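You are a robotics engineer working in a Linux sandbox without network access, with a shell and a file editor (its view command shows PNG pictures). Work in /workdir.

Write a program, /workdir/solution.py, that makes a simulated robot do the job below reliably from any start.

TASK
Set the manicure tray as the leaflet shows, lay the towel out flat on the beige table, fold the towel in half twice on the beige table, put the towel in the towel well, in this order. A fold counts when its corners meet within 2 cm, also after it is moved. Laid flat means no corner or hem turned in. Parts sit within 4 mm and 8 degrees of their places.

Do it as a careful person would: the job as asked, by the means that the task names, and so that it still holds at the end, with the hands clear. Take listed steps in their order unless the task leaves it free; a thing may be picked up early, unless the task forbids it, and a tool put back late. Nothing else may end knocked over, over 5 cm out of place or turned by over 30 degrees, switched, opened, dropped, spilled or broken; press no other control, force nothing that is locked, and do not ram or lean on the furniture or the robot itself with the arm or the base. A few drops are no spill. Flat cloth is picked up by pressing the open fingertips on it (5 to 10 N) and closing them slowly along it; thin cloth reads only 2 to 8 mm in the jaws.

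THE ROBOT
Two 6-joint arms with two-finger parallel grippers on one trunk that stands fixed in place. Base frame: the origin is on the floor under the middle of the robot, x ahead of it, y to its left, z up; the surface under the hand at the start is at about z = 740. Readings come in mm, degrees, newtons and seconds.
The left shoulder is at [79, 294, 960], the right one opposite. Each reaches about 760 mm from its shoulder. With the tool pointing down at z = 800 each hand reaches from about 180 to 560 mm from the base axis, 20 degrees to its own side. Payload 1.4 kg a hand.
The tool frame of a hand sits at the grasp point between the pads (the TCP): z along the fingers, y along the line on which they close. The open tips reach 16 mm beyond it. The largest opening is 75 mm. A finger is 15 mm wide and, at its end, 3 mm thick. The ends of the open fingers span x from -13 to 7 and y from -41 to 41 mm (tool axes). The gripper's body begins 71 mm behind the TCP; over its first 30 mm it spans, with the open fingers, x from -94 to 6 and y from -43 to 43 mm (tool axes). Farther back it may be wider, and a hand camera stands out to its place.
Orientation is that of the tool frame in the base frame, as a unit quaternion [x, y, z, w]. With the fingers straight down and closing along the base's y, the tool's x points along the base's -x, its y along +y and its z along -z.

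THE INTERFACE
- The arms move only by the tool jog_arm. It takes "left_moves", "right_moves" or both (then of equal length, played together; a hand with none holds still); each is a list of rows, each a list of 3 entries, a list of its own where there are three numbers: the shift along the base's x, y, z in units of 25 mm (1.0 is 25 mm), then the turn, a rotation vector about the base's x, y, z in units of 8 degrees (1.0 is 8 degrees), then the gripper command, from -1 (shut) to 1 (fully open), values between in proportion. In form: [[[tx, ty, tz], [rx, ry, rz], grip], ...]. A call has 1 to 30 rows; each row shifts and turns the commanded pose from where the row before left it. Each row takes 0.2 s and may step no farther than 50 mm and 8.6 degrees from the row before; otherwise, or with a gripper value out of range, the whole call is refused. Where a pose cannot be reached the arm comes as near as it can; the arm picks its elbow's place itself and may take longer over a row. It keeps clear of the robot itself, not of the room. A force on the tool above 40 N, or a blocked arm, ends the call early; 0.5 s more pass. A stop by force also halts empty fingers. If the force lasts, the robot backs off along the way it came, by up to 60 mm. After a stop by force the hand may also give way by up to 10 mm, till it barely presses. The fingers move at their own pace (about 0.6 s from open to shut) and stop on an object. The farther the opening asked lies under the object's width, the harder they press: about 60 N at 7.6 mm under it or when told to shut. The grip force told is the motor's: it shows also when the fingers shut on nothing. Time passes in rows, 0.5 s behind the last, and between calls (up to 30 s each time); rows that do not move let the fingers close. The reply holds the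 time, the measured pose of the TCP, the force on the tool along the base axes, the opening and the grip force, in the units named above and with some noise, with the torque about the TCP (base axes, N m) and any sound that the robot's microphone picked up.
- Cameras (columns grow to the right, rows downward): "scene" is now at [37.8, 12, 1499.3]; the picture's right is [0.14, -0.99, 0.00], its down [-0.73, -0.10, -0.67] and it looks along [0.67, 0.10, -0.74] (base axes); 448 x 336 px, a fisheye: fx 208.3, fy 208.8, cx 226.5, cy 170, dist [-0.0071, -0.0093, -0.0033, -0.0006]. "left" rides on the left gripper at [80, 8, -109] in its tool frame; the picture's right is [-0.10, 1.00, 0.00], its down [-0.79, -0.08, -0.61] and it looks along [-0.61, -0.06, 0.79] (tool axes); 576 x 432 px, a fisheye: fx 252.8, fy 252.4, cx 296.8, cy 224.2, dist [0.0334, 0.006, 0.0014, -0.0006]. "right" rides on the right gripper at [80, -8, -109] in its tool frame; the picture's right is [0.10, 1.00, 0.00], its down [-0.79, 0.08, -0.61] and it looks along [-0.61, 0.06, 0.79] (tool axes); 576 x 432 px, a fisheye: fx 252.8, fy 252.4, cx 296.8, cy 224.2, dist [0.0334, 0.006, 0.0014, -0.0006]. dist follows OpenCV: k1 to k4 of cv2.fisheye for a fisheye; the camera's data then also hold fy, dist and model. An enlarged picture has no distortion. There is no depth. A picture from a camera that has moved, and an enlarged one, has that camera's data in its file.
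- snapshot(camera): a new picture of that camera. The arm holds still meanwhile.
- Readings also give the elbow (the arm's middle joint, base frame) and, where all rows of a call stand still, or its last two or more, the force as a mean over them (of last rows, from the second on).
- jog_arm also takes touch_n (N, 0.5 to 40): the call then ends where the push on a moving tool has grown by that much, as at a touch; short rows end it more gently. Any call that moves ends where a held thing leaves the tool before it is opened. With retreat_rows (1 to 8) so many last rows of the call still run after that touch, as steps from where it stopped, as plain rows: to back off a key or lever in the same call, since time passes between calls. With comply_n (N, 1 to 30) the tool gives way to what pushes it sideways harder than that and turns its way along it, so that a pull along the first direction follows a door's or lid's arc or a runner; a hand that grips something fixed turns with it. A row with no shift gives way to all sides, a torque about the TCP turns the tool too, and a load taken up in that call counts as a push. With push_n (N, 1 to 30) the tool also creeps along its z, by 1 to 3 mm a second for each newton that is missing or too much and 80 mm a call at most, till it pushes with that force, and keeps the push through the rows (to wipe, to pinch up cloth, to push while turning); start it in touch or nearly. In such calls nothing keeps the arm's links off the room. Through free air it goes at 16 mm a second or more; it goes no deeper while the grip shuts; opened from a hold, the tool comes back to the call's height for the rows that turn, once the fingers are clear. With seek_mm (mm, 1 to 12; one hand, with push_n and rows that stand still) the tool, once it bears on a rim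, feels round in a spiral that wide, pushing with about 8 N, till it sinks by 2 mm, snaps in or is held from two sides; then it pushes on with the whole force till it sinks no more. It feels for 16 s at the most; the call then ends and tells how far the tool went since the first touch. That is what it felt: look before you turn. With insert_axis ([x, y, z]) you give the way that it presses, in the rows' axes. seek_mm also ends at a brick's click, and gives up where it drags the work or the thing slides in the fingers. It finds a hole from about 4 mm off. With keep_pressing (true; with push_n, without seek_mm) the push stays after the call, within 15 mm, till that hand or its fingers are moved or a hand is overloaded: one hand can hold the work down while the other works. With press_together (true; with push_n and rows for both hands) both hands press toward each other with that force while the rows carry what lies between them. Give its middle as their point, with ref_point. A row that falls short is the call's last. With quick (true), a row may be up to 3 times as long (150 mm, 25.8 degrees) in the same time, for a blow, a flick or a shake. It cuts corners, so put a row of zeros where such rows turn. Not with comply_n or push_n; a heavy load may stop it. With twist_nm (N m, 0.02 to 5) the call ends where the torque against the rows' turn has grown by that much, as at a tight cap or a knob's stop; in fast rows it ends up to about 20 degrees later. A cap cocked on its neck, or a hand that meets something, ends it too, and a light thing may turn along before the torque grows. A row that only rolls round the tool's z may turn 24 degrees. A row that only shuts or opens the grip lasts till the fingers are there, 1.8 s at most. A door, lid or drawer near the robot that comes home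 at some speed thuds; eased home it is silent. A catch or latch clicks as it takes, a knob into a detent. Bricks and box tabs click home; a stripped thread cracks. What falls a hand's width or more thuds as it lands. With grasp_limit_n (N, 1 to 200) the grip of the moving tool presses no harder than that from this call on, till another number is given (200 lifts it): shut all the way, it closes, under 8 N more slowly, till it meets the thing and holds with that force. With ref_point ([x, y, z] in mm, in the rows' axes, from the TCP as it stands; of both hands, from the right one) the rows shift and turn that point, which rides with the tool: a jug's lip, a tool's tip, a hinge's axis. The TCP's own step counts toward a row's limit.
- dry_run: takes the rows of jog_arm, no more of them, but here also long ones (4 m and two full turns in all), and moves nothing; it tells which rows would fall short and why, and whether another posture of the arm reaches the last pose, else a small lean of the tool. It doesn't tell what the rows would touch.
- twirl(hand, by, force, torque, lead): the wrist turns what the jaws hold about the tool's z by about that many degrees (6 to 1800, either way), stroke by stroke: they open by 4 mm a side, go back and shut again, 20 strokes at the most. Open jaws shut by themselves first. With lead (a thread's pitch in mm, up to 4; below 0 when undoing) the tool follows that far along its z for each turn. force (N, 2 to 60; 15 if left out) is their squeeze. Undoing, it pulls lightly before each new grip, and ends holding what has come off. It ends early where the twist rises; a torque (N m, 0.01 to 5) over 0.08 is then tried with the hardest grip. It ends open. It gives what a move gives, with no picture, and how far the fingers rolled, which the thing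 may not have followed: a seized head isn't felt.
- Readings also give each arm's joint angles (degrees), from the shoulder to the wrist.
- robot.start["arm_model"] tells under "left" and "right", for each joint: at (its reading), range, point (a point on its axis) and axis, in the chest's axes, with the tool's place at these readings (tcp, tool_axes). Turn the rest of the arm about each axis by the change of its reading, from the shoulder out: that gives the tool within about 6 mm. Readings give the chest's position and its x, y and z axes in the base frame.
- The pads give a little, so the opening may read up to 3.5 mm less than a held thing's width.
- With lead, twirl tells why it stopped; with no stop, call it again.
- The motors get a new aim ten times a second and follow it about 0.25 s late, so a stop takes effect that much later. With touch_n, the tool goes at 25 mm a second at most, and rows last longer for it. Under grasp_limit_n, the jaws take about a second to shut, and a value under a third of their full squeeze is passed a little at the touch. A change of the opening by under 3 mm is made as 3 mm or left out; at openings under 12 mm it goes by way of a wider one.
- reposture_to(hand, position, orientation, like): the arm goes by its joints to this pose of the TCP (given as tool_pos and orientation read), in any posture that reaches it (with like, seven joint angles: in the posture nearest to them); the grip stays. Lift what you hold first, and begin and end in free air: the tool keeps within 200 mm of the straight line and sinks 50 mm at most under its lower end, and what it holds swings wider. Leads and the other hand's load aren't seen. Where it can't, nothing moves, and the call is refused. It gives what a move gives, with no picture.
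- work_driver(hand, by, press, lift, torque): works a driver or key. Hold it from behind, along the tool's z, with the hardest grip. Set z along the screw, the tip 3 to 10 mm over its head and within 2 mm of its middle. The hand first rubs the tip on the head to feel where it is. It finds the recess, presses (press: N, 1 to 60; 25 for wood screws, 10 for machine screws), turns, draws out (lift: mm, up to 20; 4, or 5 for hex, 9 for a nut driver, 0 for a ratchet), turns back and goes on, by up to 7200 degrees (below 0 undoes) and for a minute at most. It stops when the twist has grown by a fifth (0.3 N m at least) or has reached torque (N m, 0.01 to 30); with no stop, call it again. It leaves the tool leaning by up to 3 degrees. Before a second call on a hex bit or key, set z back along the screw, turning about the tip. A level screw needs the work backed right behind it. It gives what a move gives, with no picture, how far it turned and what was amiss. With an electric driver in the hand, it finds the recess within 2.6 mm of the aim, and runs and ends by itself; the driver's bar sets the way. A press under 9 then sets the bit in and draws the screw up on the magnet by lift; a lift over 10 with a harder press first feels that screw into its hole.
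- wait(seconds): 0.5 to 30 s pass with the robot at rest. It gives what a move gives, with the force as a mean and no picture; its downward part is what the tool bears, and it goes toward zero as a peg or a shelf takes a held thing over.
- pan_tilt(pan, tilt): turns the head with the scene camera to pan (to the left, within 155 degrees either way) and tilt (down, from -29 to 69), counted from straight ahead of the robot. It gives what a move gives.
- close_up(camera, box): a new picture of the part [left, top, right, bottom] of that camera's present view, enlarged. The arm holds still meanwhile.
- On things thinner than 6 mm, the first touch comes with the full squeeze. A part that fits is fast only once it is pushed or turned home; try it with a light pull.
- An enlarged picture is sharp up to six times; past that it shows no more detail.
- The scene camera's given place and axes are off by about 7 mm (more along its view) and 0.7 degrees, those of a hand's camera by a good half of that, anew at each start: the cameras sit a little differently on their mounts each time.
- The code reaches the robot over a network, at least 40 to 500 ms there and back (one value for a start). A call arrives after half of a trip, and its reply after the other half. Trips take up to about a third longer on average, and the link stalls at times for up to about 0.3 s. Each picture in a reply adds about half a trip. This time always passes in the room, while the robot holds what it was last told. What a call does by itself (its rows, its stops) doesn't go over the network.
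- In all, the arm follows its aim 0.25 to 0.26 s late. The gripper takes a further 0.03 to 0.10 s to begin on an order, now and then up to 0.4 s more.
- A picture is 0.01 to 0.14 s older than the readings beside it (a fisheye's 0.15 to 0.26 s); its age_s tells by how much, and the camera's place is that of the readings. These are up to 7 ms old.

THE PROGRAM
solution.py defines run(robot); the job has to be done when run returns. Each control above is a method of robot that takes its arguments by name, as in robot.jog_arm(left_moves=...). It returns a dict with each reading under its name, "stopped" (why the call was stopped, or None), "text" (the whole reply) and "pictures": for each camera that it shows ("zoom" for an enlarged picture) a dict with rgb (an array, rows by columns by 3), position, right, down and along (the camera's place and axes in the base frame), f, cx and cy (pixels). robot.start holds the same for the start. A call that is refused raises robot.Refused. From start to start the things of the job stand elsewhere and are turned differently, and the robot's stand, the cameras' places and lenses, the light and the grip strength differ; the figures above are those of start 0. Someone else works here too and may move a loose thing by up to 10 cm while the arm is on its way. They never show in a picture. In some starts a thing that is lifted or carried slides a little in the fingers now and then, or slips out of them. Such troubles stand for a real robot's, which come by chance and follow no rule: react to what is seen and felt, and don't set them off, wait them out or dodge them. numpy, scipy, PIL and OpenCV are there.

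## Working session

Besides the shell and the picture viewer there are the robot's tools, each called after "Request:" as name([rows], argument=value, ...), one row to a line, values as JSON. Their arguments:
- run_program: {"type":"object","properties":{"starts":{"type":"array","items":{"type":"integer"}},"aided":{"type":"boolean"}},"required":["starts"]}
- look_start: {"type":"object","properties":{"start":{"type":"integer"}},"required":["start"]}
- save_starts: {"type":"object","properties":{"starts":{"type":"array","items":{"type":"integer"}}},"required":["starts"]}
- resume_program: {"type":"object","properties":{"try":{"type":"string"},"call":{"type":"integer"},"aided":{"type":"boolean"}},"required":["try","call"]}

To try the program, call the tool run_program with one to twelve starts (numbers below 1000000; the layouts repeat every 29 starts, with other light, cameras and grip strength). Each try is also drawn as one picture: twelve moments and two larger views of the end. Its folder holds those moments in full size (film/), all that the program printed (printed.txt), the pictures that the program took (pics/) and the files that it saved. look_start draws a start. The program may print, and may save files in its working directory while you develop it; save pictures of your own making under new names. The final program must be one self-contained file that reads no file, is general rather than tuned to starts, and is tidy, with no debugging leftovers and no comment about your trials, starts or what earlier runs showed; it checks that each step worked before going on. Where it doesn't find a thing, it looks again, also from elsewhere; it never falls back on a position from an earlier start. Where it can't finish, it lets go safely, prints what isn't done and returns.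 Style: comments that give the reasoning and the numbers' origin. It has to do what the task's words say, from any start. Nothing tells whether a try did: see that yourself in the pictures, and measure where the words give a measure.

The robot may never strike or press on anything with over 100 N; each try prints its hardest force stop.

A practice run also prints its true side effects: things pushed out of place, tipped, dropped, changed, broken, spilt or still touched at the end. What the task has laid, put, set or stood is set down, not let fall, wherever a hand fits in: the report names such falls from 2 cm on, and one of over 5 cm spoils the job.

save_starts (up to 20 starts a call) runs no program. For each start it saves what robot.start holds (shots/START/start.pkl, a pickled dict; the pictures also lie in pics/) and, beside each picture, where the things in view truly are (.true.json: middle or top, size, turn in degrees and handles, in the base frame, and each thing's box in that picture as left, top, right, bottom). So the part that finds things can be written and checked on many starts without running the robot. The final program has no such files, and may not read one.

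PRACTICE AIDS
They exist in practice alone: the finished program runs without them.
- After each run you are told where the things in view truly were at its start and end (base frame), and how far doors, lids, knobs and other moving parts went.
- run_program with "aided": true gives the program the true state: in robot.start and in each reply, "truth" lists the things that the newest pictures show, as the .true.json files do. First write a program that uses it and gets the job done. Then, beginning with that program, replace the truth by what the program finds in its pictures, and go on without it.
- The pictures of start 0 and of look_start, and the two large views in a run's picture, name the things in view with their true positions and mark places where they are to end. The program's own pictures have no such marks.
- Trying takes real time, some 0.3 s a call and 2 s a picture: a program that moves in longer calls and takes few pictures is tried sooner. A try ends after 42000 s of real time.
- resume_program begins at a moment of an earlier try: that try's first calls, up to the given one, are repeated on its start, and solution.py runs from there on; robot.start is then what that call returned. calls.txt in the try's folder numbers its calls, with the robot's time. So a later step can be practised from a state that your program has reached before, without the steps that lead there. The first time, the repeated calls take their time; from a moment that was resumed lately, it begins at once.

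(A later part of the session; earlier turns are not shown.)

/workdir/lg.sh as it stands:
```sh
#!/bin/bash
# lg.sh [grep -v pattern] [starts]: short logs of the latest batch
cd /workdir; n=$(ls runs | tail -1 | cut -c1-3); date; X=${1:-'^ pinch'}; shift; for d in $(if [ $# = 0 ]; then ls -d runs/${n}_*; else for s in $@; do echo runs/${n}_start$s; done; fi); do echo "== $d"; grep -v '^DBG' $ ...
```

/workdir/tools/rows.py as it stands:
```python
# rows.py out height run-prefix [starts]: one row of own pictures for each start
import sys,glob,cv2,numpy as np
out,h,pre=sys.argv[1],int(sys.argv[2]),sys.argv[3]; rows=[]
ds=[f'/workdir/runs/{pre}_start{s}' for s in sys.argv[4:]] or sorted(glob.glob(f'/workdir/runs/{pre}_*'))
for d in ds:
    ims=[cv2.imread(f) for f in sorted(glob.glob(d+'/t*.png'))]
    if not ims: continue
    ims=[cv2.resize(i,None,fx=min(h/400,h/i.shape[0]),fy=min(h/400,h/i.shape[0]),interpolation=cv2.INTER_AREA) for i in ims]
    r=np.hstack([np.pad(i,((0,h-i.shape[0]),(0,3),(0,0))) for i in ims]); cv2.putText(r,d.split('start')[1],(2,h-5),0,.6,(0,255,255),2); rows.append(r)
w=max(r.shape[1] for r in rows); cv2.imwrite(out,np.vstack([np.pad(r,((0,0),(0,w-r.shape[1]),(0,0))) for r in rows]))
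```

Request:
run_program(starts=[7,21,27,5,2,14,3,4,12,9,11,25], aided=true)

```text
start 7: the program ran to its end; ended at 666 s after 258 calls; force stops 0; side effects: none; picture: runs/053_start7/film.png
truly, at the start (base frame, mm): manicure tray middle [424.0, 35.0, 752.0], turned -157.0 degrees; hand lotion bottle middle [531.0, -418.0, 789.0], turned 126.0 degrees; cleanser bottle middle [388.0, -378.0, 755.0], turned 1.0 degrees; shine block middle [341.0, -256.0, 790.0], turned 56.0 degrees; salon file middle [523.0, -215.0, 805.0], turned -90.0 degrees; soaking cup middle [272.0, -341.0, 766.0], turned -170.0 degrees; cuticle cream jar middle [461.0, -367.0, 762.0], turned -144.0 degrees; dappen pot middle [293.0, -261.0, 766.0], turned -168.0 degrees; cuticle pusher middle [375.0, -295.0, 806.0], turned -90.0 degrees; towel middle [515.0, 238.0, 768.0], its own corners [[599.0, 310.0, 744.0], [519.0, 248.0, 743.0], [372.0, 165.0, 763.0], [547.0, 315.0, 751.0]], 23% lying open; beige table top [627.0, -390.0, 740.0], turned -90.0 degrees; towel well top [400.0, 92.0, 746.0], turned -157.0 degrees; manicure board middle [410.0, -255.0, 754.0], turned -90.0 degrees
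truly, at the end (base frame, mm): manicure tray middle [432.0, 10.0, 752.0], turned -156.0 degrees; hand lotion bottle middle [531.0, -418.0, 789.0], turned 126.0 degrees; cleanser bottle middle [388.0, -378.0, 755.0], turned 1.0 degrees; shine block middle [341.0, -256.0, 790.0], turned 56.0 degrees; salon file middle [523.0, -215.0, 805.0], turned -90.0 degrees; soaking cup middle [272.0, -341.0, 766.0], turned -170.0 degrees; cuticle cream jar middle [461.0, -367.0, 762.0], turned -144.0 degrees; dappen pot middle [293.0, -261.0, 766.0], turned -168.0 degrees; cuticle pusher middle [375.0, -295.0, 806.0], turned -90.0 degrees; towel middle [381.0, 276.0, 748.0], its own corners [[310.0, 275.0, 765.0], [201.0, 188.0, 743.0], [524.0, 196.0, 751.0], [504.0, 443.0, 764.0]], 61% lying open; beige table top [627.0, -390.0, 740.0], turned -90.0 degrees; towel well top [407.0, 66.0, 746.0], turned -156.0 degrees

start 21: the program ran to its end; ended at 378 s after 172 calls; force stops 0; side effects: none; picture: runs/053_start21/film.png
truly, at the start (base frame, mm): manicure tray middle [425.0, 67.0, 752.0], turned 172.0 degrees; hand lotion bottle middle [600.0, -325.0, 789.0], turned 86.0 degrees; cleanser bottle middle [436.0, -225.0, 790.0], turned 47.0 degrees; shine block middle [486.0, -198.0, 790.0], turned 84.0 degrees; salon file middle [518.0, -210.0, 805.0], turned -90.0 degrees; soaking cup middle [272.0, -392.0, 761.0], turned 17.0 degrees; cuticle cream jar middle [524.0, -438.0, 762.0], turned 9.0 degrees; dappen pot middle [311.0, -295.0, 766.0], turned -130.0 degrees; cuticle pusher middle [370.0, -289.0, 806.0], turned -90.0 degrees; towel middle [467.0, 304.0, 763.0], its own corners [[572.0, 350.0, 745.0], [476.0, 313.0, 743.0], [305.0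, 295.0, 750.0], [524.0, 372.0, 749.0]], 28% lying open; beige table top [628.0, -390.0, 740.0], turned -90.0 degrees; towel well top [434.0, 128.0, 746.0], turned 172.0 degrees; manicure board middle [405.0, -250.0, 754.0], turned -90.0 degrees
truly, at the end (base frame, mm): manicure tray middle [419.0, 19.0, 752.0], turned 172.0 degrees; hand lotion bottle middle [600.0, -325.0, 789.0], turned 86.0 degrees; cleanser bottle middle [436.0, -225.0, 790.0], turned 47.0 degrees; shine block middle [486.0, -198.0, 790.0], turned 84.0 degrees; salon file middle [518.0, -210.0, 805.0], turned -90.0 degrees; soaking cup middle [272.0, -392.0, 761.0], turned 17.0 degrees; cuticle cream jar middle [524.0, -438.0, 762.0], turned 9.0 degrees; dappen pot middle [311.0, -295.0, 766.0], turned -130.0 degrees; cuticle pusher middle [370.0, -289.0, 806.0], turned -90.0 degrees; towel middle [428.0, 81.0, 758.0], its own corners [[342.0, 23.0, 757.0], [347.0, 29.0, 752.0], [344.0, 38.0, 749.0], [341.0, 39.0, 766.0]], 28% lying open; beige table top [628.0, -390.0, 740.0], turned -90.0 degrees; towel well top [428.0, 80.0, 746.0], turned 172.0 degrees

start 27: the program ran to its end; ended at 453 s after 212 calls; force stops 0; side effects: none; picture: runs/053_start27/film.png
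truly, at the start (base frame, mm): manicure tray middle [474.0, 87.0, 752.0], turned 167.0 degrees; hand lotion bottle middle [510.0, -317.0, 789.0], turned -122.0 degrees; cleanser bottle middle [662.0, -239.0, 773.0], turned 134.0 degrees; shine block middle [542.0, -227.0, 790.0], turned -79.0 degrees; salon file middle [573.0, -165.0, 805.0], turned -90.0 degrees; soaking cup middle [495.0, -163.0, 769.0], turned 79.0 degrees; cuticle cream jar middle [469.0, -470.0, 762.0], turned -138.0 degrees; dappen pot middle [322.0, -364.0, 758.0], turned -81.0 degrees; cuticle pusher middle [425.0, -245.0, 806.0], turned -90.0 degrees; towel middle [535.0, 285.0, 766.0], its own corners [[618.0, 357.0, 744.0], [541.0, 293.0, 743.0], [395.0, 209.0, 754.0], [563.0, 351.0, 743.0]], 26% lying open; beige table top [677.0, -340.0, 740.0], turned -90.0 degrees; towel well top [488.0, 148.0, 746.0], turned 167.0 degrees; manicure board middle [460.0, -205.0, 754.0], turned -90.0 degrees
truly, at the end (base frame, mm): manicure tray middle [466.0, 42.0, 752.0], turned 166.0 degrees; hand lotion bottle middle [510.0, -317.0, 789.0], turned -122.0 degrees; cleanser bottle middle [662.0, -239.0, 773.0], turned 134.0 degrees; shine block middle [542.0, -227.0, 790.0], turned -79.0 degrees; salon file middle [573.0, -165.0, 805.0], turned -90.0 degrees; soaking cup middle [495.0, -163.0, 769.0], turned 79.0 degrees; cuticle cream jar middle [469.0, -470.0, 762.0], turned -138.0 degrees; dappen pot middle [322.0, -364.0, 758.0], turned -81.0 degrees; cuticle pusher middle [425.0, -245.0, 806.0], turned -90.0 degrees; towel middle [521.0, 359.0, 757.0], its own corners [[433.0, 450.0, 743.0], [524.0, 368.0, 750.0], [491.0, 222.0, 743.0], [485.0, 303.0, 749.0]], 35% lying open; beige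 table top [677.0, -340.0, 740.0], turned -90.0 degrees; towel well top [481.0, 103.0, 746.0], turned 166.0 degrees

start 5: the program ran to its end; ended at 614 s after 251 calls; force stops 0; side effects: none; picture: runs/053_start5/film.png
truly, at the start (base frame, mm): manicure tray middle [424.0, -66.0, 752.0], turned 158.0 degrees; hand lotion bottle middle [599.0, -324.0, 789.0], turned -165.0 degrees; cleanser bottle middle [351.0, -320.0, 790.0], turned 54.0 degrees; shine block middle [454.0, -308.0, 790.0], turned 57.0 degrees; salon file middle [505.0, -312.0, 805.0], turned -90.0 degrees; soaking cup middle [295.0, -590.0, 761.0], turned 169.0 degrees; cuticle cream jar middle [403.0, -465.0, 760.0], turned 0.0 degrees; dappen pot middle [583.0, -477.0, 758.0], turned -157.0 degrees; cuticle pusher middle [357.0, -392.0, 806.0], turned -90.0 degrees; towel middle [467.0, 153.0, 764.0], its own corners [[565.0, 207.0, 745.0], [471.0, 163.0, 743.0], [314.0, 137.0, 744.0], [520.0, 223.0, 757.0]], 25% lying open; beige table top [627.0, -490.0, 740.0], turned -90.0 degrees; towel well top [447.0, -9.0, 746.0], turned 158.0 degrees; manicure board middle [392.0, -352.0, 754.0], turned -90.0 degrees
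truly, at the end (base frame, mm): manicure tray middle [425.0, -79.0, 752.0], turned 157.0 degrees; hand lotion bottle middle [599.0, -324.0, 789.0], turned -165.0 degrees; cleanser bottle middle [351.0, -320.0, 790.0], turned 54.0 degrees; shine block middle [454.0, -308.0, 790.0], turned 57.0 degrees; salon file middle [505.0, -312.0, 805.0], turned -90.0 degrees; soaking cup middle [295.0, -590.0, 761.0], turned 169.0 degrees; cuticle cream jar middle [403.0, -465.0, 760.0], turned 0.0 degrees; dappen pot middle [583.0, -477.0, 758.0], turned -157.0 degrees; cuticle pusher middle [357.0, -392.0, 806.0], turned -90.0 degrees; towel middle [557.0, 195.0, 753.0], its own corners [[687.0, 277.0, 743.0], [445.0, 278.0, 743.0], [624.0, 44.0, 752.0], [432.0, 172.0, 758.0]], 45% lying open; beige table top [627.0, -490.0, 740.0], turned -90.0 degrees; towel well top [449.0, -22.0, 746.0], turned 157.0 degrees

start 2: the program ran to its end; ended at 428 s after 173 calls; force stops 0; side effects: none; picture: runs/053_start2/film.png
truly, at the start (base frame, mm): manicure tray middle [395.0, -58.0, 752.0], turned -5.0 degrees; hand lotion bottle middle [490.0, -350.0, 797.0], turned 58.0 degrees; cleanser bottle middle [382.0, -529.0, 782.0], turned 90.0 degrees; shine block middle [285.0, -410.0, 790.0], turned -176.0 degrees; salon file middle [466.0, -303.0, 805.0], turned -89.0 degrees; soaking cup middle [197.0, -516.0, 761.0], turned 81.0 degrees; cuticle cream jar middle [536.0, -460.0, 762.0], turned -140.0 degrees; dappen pot middle [444.0, -489.0, 758.0], turned -60.0 degrees; cuticle pusher middle [319.0, -385.0, 806.0], turned -89.0 degrees; towel middle [360.0, 171.0, 764.0], its own corners [[473.0, 206.0, 745.0], [372.0, 177.0, 743.0], [197.0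, 188.0, 755.0], [425.0, 215.0, 757.0]], 28% lying open; beige table top [577.0, -490.0, 740.0], turned -90.0 degrees; towel well top [390.0, -120.0, 746.0], turned -5.0 degrees; manicure board middle [354.0, -344.0, 754.0], turned -89.0 degrees
truly, at the end (base frame, mm): manicure tray middle [395.0, -102.0, 752.0], turned -4.0 degrees; hand lotion bottle middle [490.0, -350.0, 797.0], turned 58.0 degrees; cleanser bottle middle [382.0, -529.0, 782.0], turned 90.0 degrees; shine block middle [285.0, -410.0, 790.0], turned -176.0 degrees; salon file middle [466.0, -303.0, 805.0], turned -89.0 degrees; soaking cup middle [197.0, -516.0, 761.0], turned 81.0 degrees; cuticle cream jar middle [536.0, -460.0, 762.0], turned -140.0 degrees; dappen pot middle [444.0, -489.0, 758.0], turned -60.0 degrees; cuticle pusher middle [319.0, -385.0, 806.0], turned -89.0 degrees; towel middle [386.0, -181.0, 760.0], its own corners [[329.0, -109.0, 752.0], [319.0, -92.0, 753.0], [322.0, -105.0, 771.0], [322.0, -119.0, 749.0]], 28% lying open; towel well top [391.0, -164.0, 746.0], turned -4.0 degrees

start 14: the program ran to its end; ended at 56 s after 30 calls; force stops 0; side effects: none; picture: runs/053_start14/film.png
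truly, at the start (base frame, mm): manicure tray middle [397.0, 20.0, 752.0], turned -97.0 degrees; hand lotion bottle middle [462.0, -459.0, 789.0], turned -94.0 degrees; cleanser bottle middle [281.0, -412.0, 782.0], turned 128.0 degrees; shine block middle [503.0, -338.0, 790.0], turned -150.0 degrees; salon file middle [479.0, -264.0, 805.0], turned -92.0 degrees; soaking cup middle [283.0, -486.0, 761.0], turned 106.0 degrees; cuticle cream jar middle [368.0, -427.0, 762.0], turned -46.0 degrees; dappen pot middle [430.0, -283.0, 766.0], turned 24.0 degrees; cuticle pusher middle [329.0, -339.0, 806.0], turned -92.0 degrees; towel middle [345.0, 233.0, 763.0], its own corners [[426.0, 312.0, 744.0], [352.0, 245.0, 743.0], [194.0, 164.0, 749.0], [371.0, 313.0, 747.0]], 27% lying open; beige table top [577.0, -440.0, 740.0], turned -90.0 degrees; towel well top [336.0, 28.0, 746.0], turned -97.0 degrees; manicure board middle [365.0, -300.0, 754.0], turned -92.0 degrees
truly, at the end (base frame, mm): manicure tray middle [393.0, -28.0, 752.0], turned -93.0 degrees; hand lotion bottle middle [462.0, -459.0, 789.0], turned -94.0 degrees; cleanser bottle middle [281.0, -412.0, 782.0], turned 128.0 degrees; shine block middle [503.0, -338.0, 790.0], turned -150.0 degrees; salon file middle [479.0, -264.0, 805.0], turned -92.0 degrees; soaking cup middle [283.0, -486.0, 761.0], turned 106.0 degrees; cuticle cream jar middle [368.0, -427.0, 762.0], turned -46.0 degrees; dappen pot middle [430.0, -283.0, 766.0], turned 24.0 degrees; cuticle pusher middle [329.0, -339.0, 806.0], turned -92.0 degrees; towel middle [345.0, 233.0, 763.0], its own corners [[426.0, 312.0, 744.0], [352.0, 245.0, 743.0], [194.0, 164.0, 749.0], [371.0, 313.0, 747.0]], 27% lying open; beige table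 top [577.0, -440.0, 740.0], turned -90.0 degrees; towel well top [331.0, -24.0, 746.0], turned -93.0 degrees

start 3: the program ran to its end; ended at 411 s after 188 calls; force stops 0; side effects: none; picture: runs/053_start3/film.png
truly, at the start (base frame, mm): manicure tray middle [488.0, -43.0, 752.0], turned -84.0 degrees; hand lotion bottle middle [423.0, -278.0, 797.0], turned 151.0 degrees; cleanser bottle middle [356.0, -348.0, 790.0], turned -85.0 degrees; shine block middle [517.0, -322.0, 790.0], turned -95.0 degrees; salon file middle [573.0, -265.0, 805.0], turned -90.0 degrees; soaking cup middle [524.0, -560.0, 761.0], turned -2.0 degrees; cuticle cream jar middle [588.0, -424.0, 762.0], turned 129.0 degrees; dappen pot middle [270.0, -370.0, 754.0], turned 82.0 degrees; cuticle pusher middle [425.0, -345.0, 806.0], turned -90.0 degrees; towel middle [472.0, 150.0, 766.0], its own corners [[540.0, 233.0, 743.0], [466.0, 158.0, 743.0], [331.0, 70.0, 764.0], [493.0, 233.0, 763.0]], 26% lying open; beige table top [677.0, -440.0, 740.0], turned -90.0 degrees; towel well top [427.0, -49.0, 746.0], turned -84.0 degrees; manicure board middle [460.0, -305.0, 754.0], turned -90.0 degrees
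truly, at the end (base frame, mm): manicure tray middle [488.0, -43.0, 752.0], turned -84.0 degrees; hand lotion bottle middle [423.0, -278.0, 797.0], turned 151.0 degrees; cleanser bottle middle [356.0, -348.0, 790.0], turned -85.0 degrees; shine block middle [517.0, -322.0, 790.0], turned -95.0 degrees; salon file middle [573.0, -265.0, 805.0], turned -90.0 degrees; soaking cup middle [524.0, -560.0, 761.0], turned -2.0 degrees; cuticle cream jar middle [588.0, -424.0, 762.0], turned 129.0 degrees; dappen pot middle [270.0, -370.0, 754.0], turned 82.0 degrees; cuticle pusher middle [425.0, -345.0, 806.0], turned -90.0 degrees; towel middle [581.0, 249.0, 757.0], its own corners [[653.0, 215.0, 745.0], [624.0, 148.0, 743.0], [529.0, 188.0, 743.0], [685.0, 270.0, 744.0]], 31% lying open; beige table top [677.0, -440.0, 740.0], turned -90.0 degrees; towel well top [427.0, -49.0, 746.0], turned -84.0 degrees

start 4: the program ran to its end; ended at 568 s after 239 calls; force stops 0; side effects: none; picture: runs/053_start4/film.png
truly, at the start (base frame, mm): manicure tray middle [420.0, 2.0, 752.0], turned 10.0 degrees; hand lotion bottle middle [451.0, -221.0, 797.0], turned -139.0 degrees; cleanser bottle middle [594.0, -242.0, 782.0], turned 164.0 degrees; shine block middle [661.0, -406.0, 782.0], turned 22.0 degrees; salon file middle [523.0, -215.0, 805.0], turned -90.0 degrees; soaking cup middle [275.0, -407.0, 761.0], turned 89.0 degrees; cuticle cream jar middle [233.0, -214.0, 762.0], turned 139.0 degrees; dappen pot middle [445.0, -460.0, 758.0], turned -32.0 degrees; cuticle pusher middle [375.0, -295.0, 806.0], turned -90.0 degrees; towel middle [439.0, 218.0, 766.0], its own corners [[526.0, 285.0, 743.0], [445.0, 223.0, 743.0], [290.0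, 164.0, 743.0], [474.0, 290.0, 749.0]], 25% lying open; beige table top [627.0, -390.0, 740.0], turned -90.0 degrees; towel well top [431.0, -59.0, 746.0], turned 10.0 degrees; manicure board middle [410.0, -255.0, 754.0], turned -90.0 degrees
truly, at the end (base frame, mm): manicure tray middle [420.0, 2.0, 752.0], turned 10.0 degrees; hand lotion bottle middle [451.0, -221.0, 797.0], turned -139.0 degrees; cleanser bottle middle [594.0, -242.0, 782.0], turned 164.0 degrees; shine block middle [661.0, -406.0, 782.0], turned 22.0 degrees; salon file middle [523.0, -215.0, 805.0], turned -90.0 degrees; soaking cup middle [275.0, -407.0, 761.0], turned 89.0 degrees; cuticle cream jar middle [233.0, -214.0, 762.0], turned 139.0 degrees; dappen pot middle [445.0, -460.0, 758.0], turned -32.0 degrees; cuticle pusher middle [375.0, -295.0, 806.0], turned -90.0 degrees; towel middle [483.0, 339.0, 754.0], its own corners [[436.0, 182.0, 743.0], [527.0, 223.0, 743.0], [582.0, 366.0, 749.0], [394.0, 426.0, 772.0]], 42% lying open; beige table top [627.0, -390.0, 740.0], turned -90.0 degrees; towel well top [431.0, -59.0, 746.0], turned 10.0 degrees

start 12: the program ran to its end; ended at 518 s after 223 calls; force stops 0; side effects: none; picture: runs/053_start12/film.png
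truly, at the start (base frame, mm): manicure tray middle [358.0, -25.0, 752.0], turned -49.0 degrees; hand lotion bottle middle [441.0, -368.0, 797.0], turned -141.0 degrees; cleanser bottle middle [263.0, -489.0, 782.0], turned -69.0 degrees; shine block middle [486.0, -509.0, 782.0], turned 91.0 degrees; salon file middle [473.0, -265.0, 805.0], turned -90.0 degrees; soaking cup middle [255.0, -272.0, 769.0], turned 70.0 degrees; cuticle cream jar middle [293.0, -423.0, 762.0], turned -64.0 degrees; dappen pot middle [537.0, -410.0, 758.0], turned -161.0 degrees; cuticle pusher middle [325.0, -345.0, 806.0], turned -90.0 degrees; towel middle [441.0, 224.0, 764.0], its own corners [[523.0, 302.0, 744.0], [449.0, 236.0, 743.0], [291.0, 167.0, 749.0], [479.0, 302.0, 768.0]], 26% lying open; beige table top [577.0, -440.0, 740.0], turned -90.0 degrees; towel well top [312.0, -66.0, 746.0], turned -49.0 degrees; manicure board middle [360.0, -305.0, 754.0], turned -90.0 degrees
truly, at the end (base frame, mm): manicure tray middle [359.0, -32.0, 752.0], turned -47.0 degrees; hand lotion bottle middle [441.0, -368.0, 797.0], turned -141.0 degrees; cleanser bottle middle [263.0, -489.0, 782.0], turned -69.0 degrees; shine block middle [486.0, -509.0, 782.0], turned 91.0 degrees; salon file middle [473.0, -265.0, 805.0], turned -90.0 degrees; soaking cup middle [255.0, -272.0, 769.0], turned 70.0 degrees; cuticle cream jar middle [293.0, -423.0, 762.0], turned -64.0 degrees; dappen pot middle [537.0, -410.0, 758.0], turned -161.0 degrees; cuticle pusher middle [325.0, -345.0, 806.0], turned -90.0 degrees; towel middle [449.0, 251.0, 750.0], its own corners [[257.0, 223.0, 743.0], [495.0, 242.0, 743.0], [605.0, 317.0, 744.0], [527.0, 328.0, 774.0]], 42% lying open; beige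 table top [577.0, -440.0, 740.0], turned -90.0 degrees; towel well top [314.0, -74.0, 746.0], turned -47.0 degrees

start 9: the program ran to its end; ended at 600 s after 234 calls; force stops 0; side effects: none; picture: runs/053_start9/film.png
truly, at the start (base frame, mm): manicure tray middle [417.0, -14.0, 752.0], turned -173.0 degrees; hand lotion bottle middle [395.0, -294.0, 797.0], turned 99.0 degrees; cleanser bottle middle [347.0, -363.0, 790.0], turned -162.0 degrees; shine block middle [520.0, -284.0, 790.0], turned 177.0 degrees; salon file middle [595.0, -286.0, 805.0], turned -90.0 degrees; soaking cup middle [456.0, -415.0, 765.0], turned 100.0 degrees; cuticle cream jar middle [285.0, -341.0, 762.0], turned 178.0 degrees; dappen pot middle [636.0, -136.0, 758.0], turned -130.0 degrees; cuticle pusher middle [447.0, -365.0, 806.0], turned -90.0 degrees; towel middle [457.0, 222.0, 764.0], its own corners [[539.0, 299.0, 744.0], [466.0, 230.0, 743.0], [315.0, 148.0, 749.0], [477.0, 308.0, 747.0]], 26% lying open; beige table top [677.0, -440.0, 740.0], turned -90.0 degrees; towel well top [409.0, 47.0, 746.0], turned -173.0 degrees; manicure board middle [482.0, -325.0, 754.0], turned -90.0 degrees
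truly, at the end (base frame, mm): manicure tray middle [425.0, -53.0, 752.0], turned -173.0 degrees; hand lotion bottle middle [395.0, -294.0, 797.0], turned 99.0 degrees; cleanser bottle middle [347.0, -363.0, 790.0], turned -162.0 degrees; shine block middle [520.0, -284.0, 790.0], turned 177.0 degrees; salon file middle [595.0, -286.0, 805.0], turned -90.0 degrees; soaking cup middle [456.0, -415.0, 765.0], turned 100.0 degrees; cuticle cream jar middle [285.0, -341.0, 762.0], turned 178.0 degrees; dappen pot middle [636.0, -136.0, 758.0], turned -130.0 degrees; cuticle pusher middle [447.0, -365.0, 806.0], turned -90.0 degrees; towel middle [580.0, 271.0, 753.0], its own corners [[510.0, 245.0, 748.0], [543.0, 285.0, 748.0], [534.0, 390.0, 746.0], [485.0, 365.0, 746.0]], 37% lying open; beige table top [677.0, -440.0, 740.0], turned -90.0 degrees; towel well top [417.0, 8.0, 746.0], turned -173.0 degrees

start 11: the program ran to its end; ended at 408 s after 176 calls; force stops 1, the hardest at 40 N; side effects: none; picture: runs/053_start11/film.png
truly, at the start (base frame, mm): manicure tray middle [427.0, 31.0, 752.0], turned 169.0 degrees; hand lotion bottle middle [463.0, -464.0, 789.0], turned 178.0 degrees; cleanser bottle middle [624.0, -253.0, 782.0], turned -70.0 degrees; shine block middle [366.0, -492.0, 782.0], turned -173.0 degrees; salon file middle [523.0, -215.0, 805.0], turned -90.0 degrees; soaking cup middle [609.0, -359.0, 761.0], turned -146.0 degrees; cuticle cream jar middle [390.0, -396.0, 762.0], turned 166.0 degrees; dappen pot middle [291.0, -265.0, 766.0], turned -54.0 degrees; cuticle pusher middle [375.0, -295.0, 806.0], turned -90.0 degrees; towel middle [410.0, 258.0, 764.0], its own corners [[506.0, 312.0, 744.0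], [418.0, 260.0, 743.0], [259.0, 213.0, 747.0], [461.0, 342.0, 747.0]], 29% lying open; beige table top [627.0, -390.0, 740.0], turned -90.0 degrees; towel well top [439.0, 92.0, 746.0], turned 169.0 degrees; manicure board middle [410.0, -255.0, 754.0], turned -90.0 degrees
truly, at the end (base frame, mm): manicure tray middle [422.0, -12.0, 752.0], turned 169.0 degrees; hand lotion bottle middle [463.0, -464.0, 789.0], turned 178.0 degrees; cleanser bottle middle [624.0, -253.0, 782.0], turned -70.0 degrees; shine block middle [366.0, -492.0, 782.0], turned -173.0 degrees; salon file middle [523.0, -216.0, 805.0], turned -90.0 degrees; soaking cup middle [609.0, -359.0, 761.0], turned -146.0 degrees; cuticle cream jar middle [390.0, -396.0, 762.0], turned 166.0 degrees; dappen pot middle [291.0, -265.0, 766.0], turned -54.0 degrees; cuticle pusher middle [375.0, -295.0, 806.0], turned -90.0 degrees; towel middle [433.0, 42.0, 758.0], its own corners [[368.0, 108.0, 752.0], [356.0, 123.0, 755.0], [359.0, 108.0, 768.0], [362.0, 101.0, 749.0]], 28% lying open; beige table top [627.0, -390.0, 740.0], turned -90.0 degrees; towel well top [434.0, 49.0, 746.0], turned 169.0 degrees

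start 25: the program ran to its end; ended at 451 s after 189 calls; force stops 1, the hardest at 48 N; side effects: none; picture: runs/053_start25/film.png
truly, at the start (base frame, mm): manicure tray middle [508.0, -10.0, 752.0], turned -1.0 degrees; hand lotion bottle middle [351.0, -535.0, 789.0], turned 96.0 degrees; cleanser bottle middle [530.0, -276.0, 790.0], turned 29.0 degrees; shine block middle [528.0, -445.0, 752.0], turned 0.0 degrees; salon file middle [573.0, -265.0, 805.0], turned -90.0 degrees; soaking cup middle [312.0, -436.0, 761.0], turned -35.0 degrees; cuticle cream jar middle [379.0, -240.0, 770.0], turned 88.0 degrees; dappen pot middle [612.0, -430.0, 758.0], turned -22.0 degrees; cuticle pusher middle [425.0, -345.0, 806.0], turned -90.0 degrees; towel middle [517.0, 248.0, 763.0], its own corners [[613.0, 309.0, 744.0], [527.0, 258.0, 743.0], [357.0, 207.0, 747.0], [568.0, 321.0, 763.0]], 29% lying open; beige table top [678.0, -440.0, 740.0], turned -90.0 degrees; towel well top [507.0, -72.0, 746.0], turned -1.0 degrees; manicure board middle [460.0, -305.0, 754.0], turned -90.0 degrees
truly, at the end (base frame, mm): manicure tray middle [510.0, -60.0, 752.0], turned -1.0 degrees; hand lotion bottle middle [351.0, -535.0, 789.0], turned 96.0 degrees; cleanser bottle middle [530.0, -276.0, 790.0], turned 29.0 degrees; shine block middle [528.0, -445.0, 752.0], turned 0.0 degrees; salon file middle [573.0, -265.0, 805.0], turned -90.0 degrees; soaking cup middle [312.0, -436.0, 761.0], turned -35.0 degrees; cuticle cream jar middle [379.0, -240.0, 770.0], turned 88.0 degrees; dappen pot middle [612.0, -430.0, 758.0], turned -22.0 degrees; cuticle pusher middle [425.0, -345.0, 806.0], turned -90.0 degrees; towel middle [505.0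, -146.0, 761.0], its own corners [[449.0, -79.0, 749.0], [440.0, -60.0, 749.0], [437.0, -73.0, 764.0], [446.0, -95.0, 749.0]], 27% lying open; beige table top [678.0, -440.0, 740.0], turned -90.0 degrees; towel well top [509.0, -122.0, 746.0], turned -1.0 degrees
```

```bash
cd /workdir && python tools/rows.py v/m.png 200 053 && W=230 ./lg.sh '^ pinch|^  let|^  push'
```

```text
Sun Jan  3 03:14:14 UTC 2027
== runs/053_start11
  room 37 37 [428.9  37.  169.9]
  room 0 -1.7498052290524768 [423.5  -6.7 169.8]
site [250. 208.] -5 fold -1 [290. 216.] 0 208.0 531.0
None t 47 open 0.31 top 809.0 area 270 rect [277. 136.]
turn_over t 121 open 0.75 top 759.0 area 651 rect [257. 269.]
lay_toward t 202 open 1.0 top 748.0 area 876 rect [342. 261.]
first_fold t 290 open 0.52 top 759.0 area 449 rect [173. 275.]
   GAPS [252. 263.   6.  12. 247. 258.] [[1,263],[-4,11],[0,0],[-2,258]] [753 749 743 743]
second_fold t 322 open 0.28 top 772.0 area 244 rect [178. 146.]
   GAPS [18.  7.  5. 12. 23. 12.] [[1,5],[-2,23],[2,12],[0,0]] [748 758 764 743]
  STOP the arm stopped: stopped in row 16 (left hand): the force on the tool passed its limit at 40 N (the readings are from after the stop); the commanded p [('left',[19.0,17.0,63.0,-97.0,6.0,-108.0],{'wall': (18,224)}),('right',
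Towel: the arm stopped: stopped in row 16 (left hand): the force on the tool passed its limit at 40 N (the readings are from after the stop); the commanded pose is now the measured one
put_in_well t 351 open 0.28 top 772.0 area 244 rect [178. 145.]
   GAPS [20.  5.  4. 15. 24.  9.] [[-1,4],[-4,24],[-3,9],[0,0]] [748 755 762 743]
put_in_well t 407 open 0.28 top 778.0 area 230 rect [176. 141.]
   GAPS [19.  9.  9. 15. 23.  8.] [[5,8],[-8,21],[-4,7],[0,0]] [752 755 768 749]
DONE
== runs/053_start12
  room 15 15 [359.2 -25.9 -49.3]
  room 8 8 [361.1 -32.5 -47.6]
site [260. 160.] 0 fold -1 [360. 168.] 0 194.0 475.0
None t 37 open 0.27 top 808.0 area 234 rect [280. 123.]
turn_over t 131 open 0.21 top 826.0 area 231 rect [198. 168.]
shift t 163 open 0.22 top 823.0 area 208 rect [187. 159.]
turn_over t 257 open 0.25 top 818.0 area 246 rect [159. 198.]
shift t 292 open 0.3 top 787.0 area 270 rect [157. 286.]
shift t 318 open 0.34 top 782.0 area 319 rect [152. 325.]
turn_over t 398 open 0.54 top 801.0 area 485 rect [200. 270.]
turn_over t 473 open 0.75 top 774.0 area 659 rect [263. 264.]
draw_out t 517 open 0.42 top 774.0 area 358 rect [384. 163.]
TROUBLE cap
== runs/053_start14
  room 118 42.0 [392.   27.2 -96.3]
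TROUBLE the tray is not in view
== runs/053_start2
  room 45 42.0 [391.8 -50.2  -4. ]
  room 4 -1.3145249211730814 [391.4 -93.5  -2.8]
site [250. 104.] 0 fold -1 [290. 120.] 0 184.0 435.0
None t 47 open 0.28 top 811.0 area 238 rect [281. 121.]
turn_over t 128 open 0.74 top 770.0 area 647 rect [273. 266.]
lay_toward t 219 open 1.0 top 751.0 area 873 rect [340. 261.]
first_fold t 323 open 0.52 top 762.0 area 449 rect [176. 273.]
   GAPS [250. 263.   6.  15. 244. 257.] [[-2,263],[-7,13],[0,0],[-4,257]] [754 747 743 743]
second_fold t 364 open 0.27 top 772.0 area 241 rect [179. 146.]
   GAPS [18.  5.  6. 13. 24. 11.] [[-1,6],[-1,24],[1,11],[0,0]] [748 758 765 743]
put_in_well t 427 open 0.28 top 785.0 area 235 rect [183. 148.]
   GAPS [20.  8. 12. 13. 27. 14.] [[5,11],[-7,26],[-2,14],[0,0]] [752 753 771 749]
DONE
== runs/053_start21
  room 71 42.0 [417.1  74.3 172.8]
  room 24 -5.924214199742629 [412.3  26.3 173.1]
site [240. 224.] -5 fold 1 [310. 224.] -5 196.0 534.0
None t 47 open 0.28 top 807.0 area 242 rect [287. 125.]
turn_over t 136 open 0.7 top 759.0 area 608 rect [254. 280.]
lay_toward t 211 open 1.0 top 750.0 area 871 rect [342. 262.]
first_fold t 292 open 0.52 top 759.0 area 440 rect [175. 272.]
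   GAPS [251. 248.  11.   3. 261. 258.] [[-5,248],[1,-3],[0,0],[1,258]] [749 749 743 745]
second_fold t 330 open 0.28 top 776.0 area 234 rect [180. 141.]
   GAPS [ 8. 10. 16.  2.  8.  5.] [[-1,-10],[-1,-2],[0,0],[1,5]] [756 749 743 763]
put_in_well t 377 open 0.28 top 778.0 area 232 rect [180. 140.]
   GAPS [ 8. 15. 16.  9. 12.  3.] [[0,-15],[4,-9],[0,0],[-3,1]] [757 752 749 766]
DONE
== runs/053_start25
  room 51 42.0 [505.7 -16.2  -2.6]
  room 0 -7.4457424509011645 [506.1 -65.7  -1.9]
site [290. 128.] 0 fold -1 [290. 160.] 0 262.0 472.0
None t 50 open 0.29 top 808.0 area 266 rect [290. 129.]
turn_over t 135 open 0.86 top 759.0 area 749 rect [296. 264.]
lay_toward t 215 open 1.0 top 749.0 area 880 rect [341. 262.]
first_fold t 311 open 0.52 top 759.0 area 450 rect [174. 274.]
   GAPS [252. 264.   6.  12. 246. 258.] [[3,264],[-1,12],[0,0],[2,258]] [754 751 743 743]
second_fold t 351 open 0.28 top 772.0 area 243 rect [180. 145.]
   GAPS [16.  6.  5. 12. 20.  9.] [[1,5],[-5,20],[-4,7],[0,0]] [748 757 764 743]
  STOP the arm stopped: stopped in row 17 (left hand): the force on the tool passed its limit at 48 N (the readings are from after the stop); the commanded p [('left',[-1.0,16.0,64.0,-92.0,13.0,-84.0],{'wall': (32,224)}),('right',
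Towel: the arm stopped: stopped in row 17 (left hand): the force on the tool passed its limit at 48 N (the readings are from after the stop); the commanded pose is now the measured one
put_in_well t 380 open 0.28 top 772.0 area 244 rect [179. 146.]
   GAPS [18.  7.  5. 17. 23.  9.] [[0,5],[-6,22],[-7,5],[0,0]] [748 755 762 743]
put_in_well t 450 open 0.27 top 790.0 area 230 rect [191. 140.]
   GAPS [21. 13. 16. 13. 36. 24.] [[0,0],[-12,17],[-13,4],[0,-16]] [749 749 764 749]
DONE
== runs/053_start27
  room 41 41 [472.9  95.  168.4]
  room 0 -3.730408425615842 [464.6  49.2 167.4]
site [270. 264.] -10 fold 1 [290. 256.] -5 250.0 582.0
None t 41 open 0.3 top 814.0 area 272 rect [135. 290.]
shift t 74 open 0.48 top 786.0 area 429 rect [198. 271.]
turn_over t 145 open 0.66 top 763.0 area 566 rect [223. 268.]
lay_toward t 215 open 0.82 top 759.0 area 705 rect [273. 278.]
turn_over t 290 open 0.5 top 776.0 area 435 rect [212. 290.]
shift t 318 open 0.45 top 807.0 area 388 rect [218. 284.]
turn_over t 397 open 0.32 top 793.0 area 292 rect [172. 260.]
shift t 422 open 0.34 top 794.0 area 310 rect [170. 269.]
shift t 452 open 0.35 top 793.0 area 319 rect [166. 278.]
TROUBLE cap
== runs/053_start3
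  room 57 1.674066302417259 [489.7 -58.1 -86.7]
site [310.  96.] 0 fold -1 [310. 120.] 0 274.0 464.0
None t 10 open 0.26 top 814.0 area 235 rect [269. 117.]
Towel: the left hand got no cloth
shift t 65 open 0.26 top 810.0 area 238 rect [269. 119.]
shift t 93 open 0.28 top 807.0 area 262 rect [270. 123.]
shift t 120 open 0.3 top 802.0 area 283 rect [140. 264.]
turn_over t 192 open 0.33 top 800.0 area 334 rect [196. 241.]
shift t 222 open 0.4 top 794.0 area 380 rect [186. 262.]
turn_over t 309 open 0.29 top 795.0 area 273 rect [218. 171.]
shift t 339 open 0.29 top 795.0 area 252 rect [203. 169.]
turn_over t 410 open 0.31 top 792.0 area 265 rect [156. 229.]
TROUBLE cap
== runs/053_start4
  room 11 11 [412.2   1.3   9.9]
site [240. 192.] 0 fold -1 [290. 216.] 0 208.0 526.0
None t 10 open 0.25 top 813.0 area 220 rect [276. 119.]
turn_over t 89 open 0.79 top 764.0 area 699 rect [276. 264.]
lay_toward t 169 open 1.0 top 751.0 area 875 rect [342. 262.]
Towel: the free hem has not come down flat
first_fold t 260 open 0.42 top 785.0 area 396 rect [201. 322.]
   GAPS [166.  83. 190. 148. 207. 255.] [[0,0],[147,-78],[-1,-83],[140,129]] [743 748 743 750]
turn_over t 335 open 0.41 top 787.0 area 366 rect [237. 281.]
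shift t 364 open 0.37 top 781.0 area 330 rect [260. 212.]
turn_over t 449 open 0.46 top 782.0 area 419 rect [251. 239.]
shift t 484 open 0.44 top 781.0 area 399 rect [235. 261.]
turn_over t 567 open 0.42 top 794.0 area 363 rect [195. 262.]
TROUBLE cap
== runs/053_start5
  room 25 25 [414.8 -69.2 157.3]
  room 11 11 [414.8 -82.3 156.4]
site [270. 112.] 0 fold 1 [360. 120.] -20 202.0 420.0
None t 40 open 0.25 top 809.0 area 225 rect [272. 130.]
turn_over t 143 open 0.3 top 797.0 area 255 rect [212. 204.]
turn_over t 224 open 0.5 top 785.0 area 442 rect [218. 261.]
turn_over t 312 open 0.3 top 796.0 area 260 rect [155. 253.]
shift t 343 open 0.28 top 803.0 area 242 rect [280. 134.]
turn_over t 415 open 0.4 top 784.0 area 361 rect [163. 296.]
draw_out t 461 open 0.32 top 784.0 area 267 rect [227. 183.]
turn_over t 544 open 0.35 top 787.0 area 322 rect [185. 244.]
turn_over t 613 open 0.45 top 784.0 area 388 rect [237. 252.]
TROUBLE cap
== runs/053_start7
  room 30 30 [ 412.8   31.5 -157.9]
  room 4 4 [ 420.7    6.4 -156.9]
site [230. 208.] 0 fold -1 [300. 216.] 0 202.0 521.0
None t 51 open 0.25 top 811.0 area 225 rect [280. 117.]
shift t 108 open 0.54 top 786.0 area 460 rect [273. 239.]
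turn_over t 194 open 0.59 top 775.0 area 521 rect [232. 271.]
turn_over t 280 open 0.78 top 763.0 area 684 rect [274. 270.]
lay_toward t 373 open 1.0 top 748.0 area 870 rect [339. 263.]
turn_over t 457 open 0.76 top 763.0 area 654 rect [258. 272.]
lay_toward t 550 open 1.0 top 750.0 area 868 rect [342. 262.]
Towel: no clear way to carry the cloth
turn_over t 629 open 0.63 top 778.0 area 543 rect [345. 265.]
shift t 664 open 0.61 top 779.0 area 521 rect [349. 258.]
TROUBLE cap
== runs/053_start9
  room 70 42.0 [ 409.4  -20.6 -174. ]
  room 30 2.7969542285340054 [ 416.7  -59.8 -173.8]
site [290. 152.] -5 fold -1 [290. 152.] 0 258.0 466.0
None t 50 open 0.26 top 810.0 area 236 rect [275. 126.]
turn_over t 139 open 0.26 top 810.0 area 221 rect [164. 190.]
shift t 175 open 0.4 top 788.0 area 332 rect [287. 166.]
turn_over t 258 open 0.31 top 797.0 area 283 rect [143. 286.]
turn_over t 342 open 0.26 top 799.0 area 247 rect [146. 254.]
shift t 372 open 0.31 top 790.0 area 276 rect [127. 315.]
turn_over t 456 open 0.36 top 793.0 area 320 rect [143. 332.]
draw_out t 503 open 0.43 top 782.0 area 362 rect [329. 140.]
turn_over t 598 open 0.37 top 787.0 area 333 rect [164. 245.]
TROUBLE cap
```

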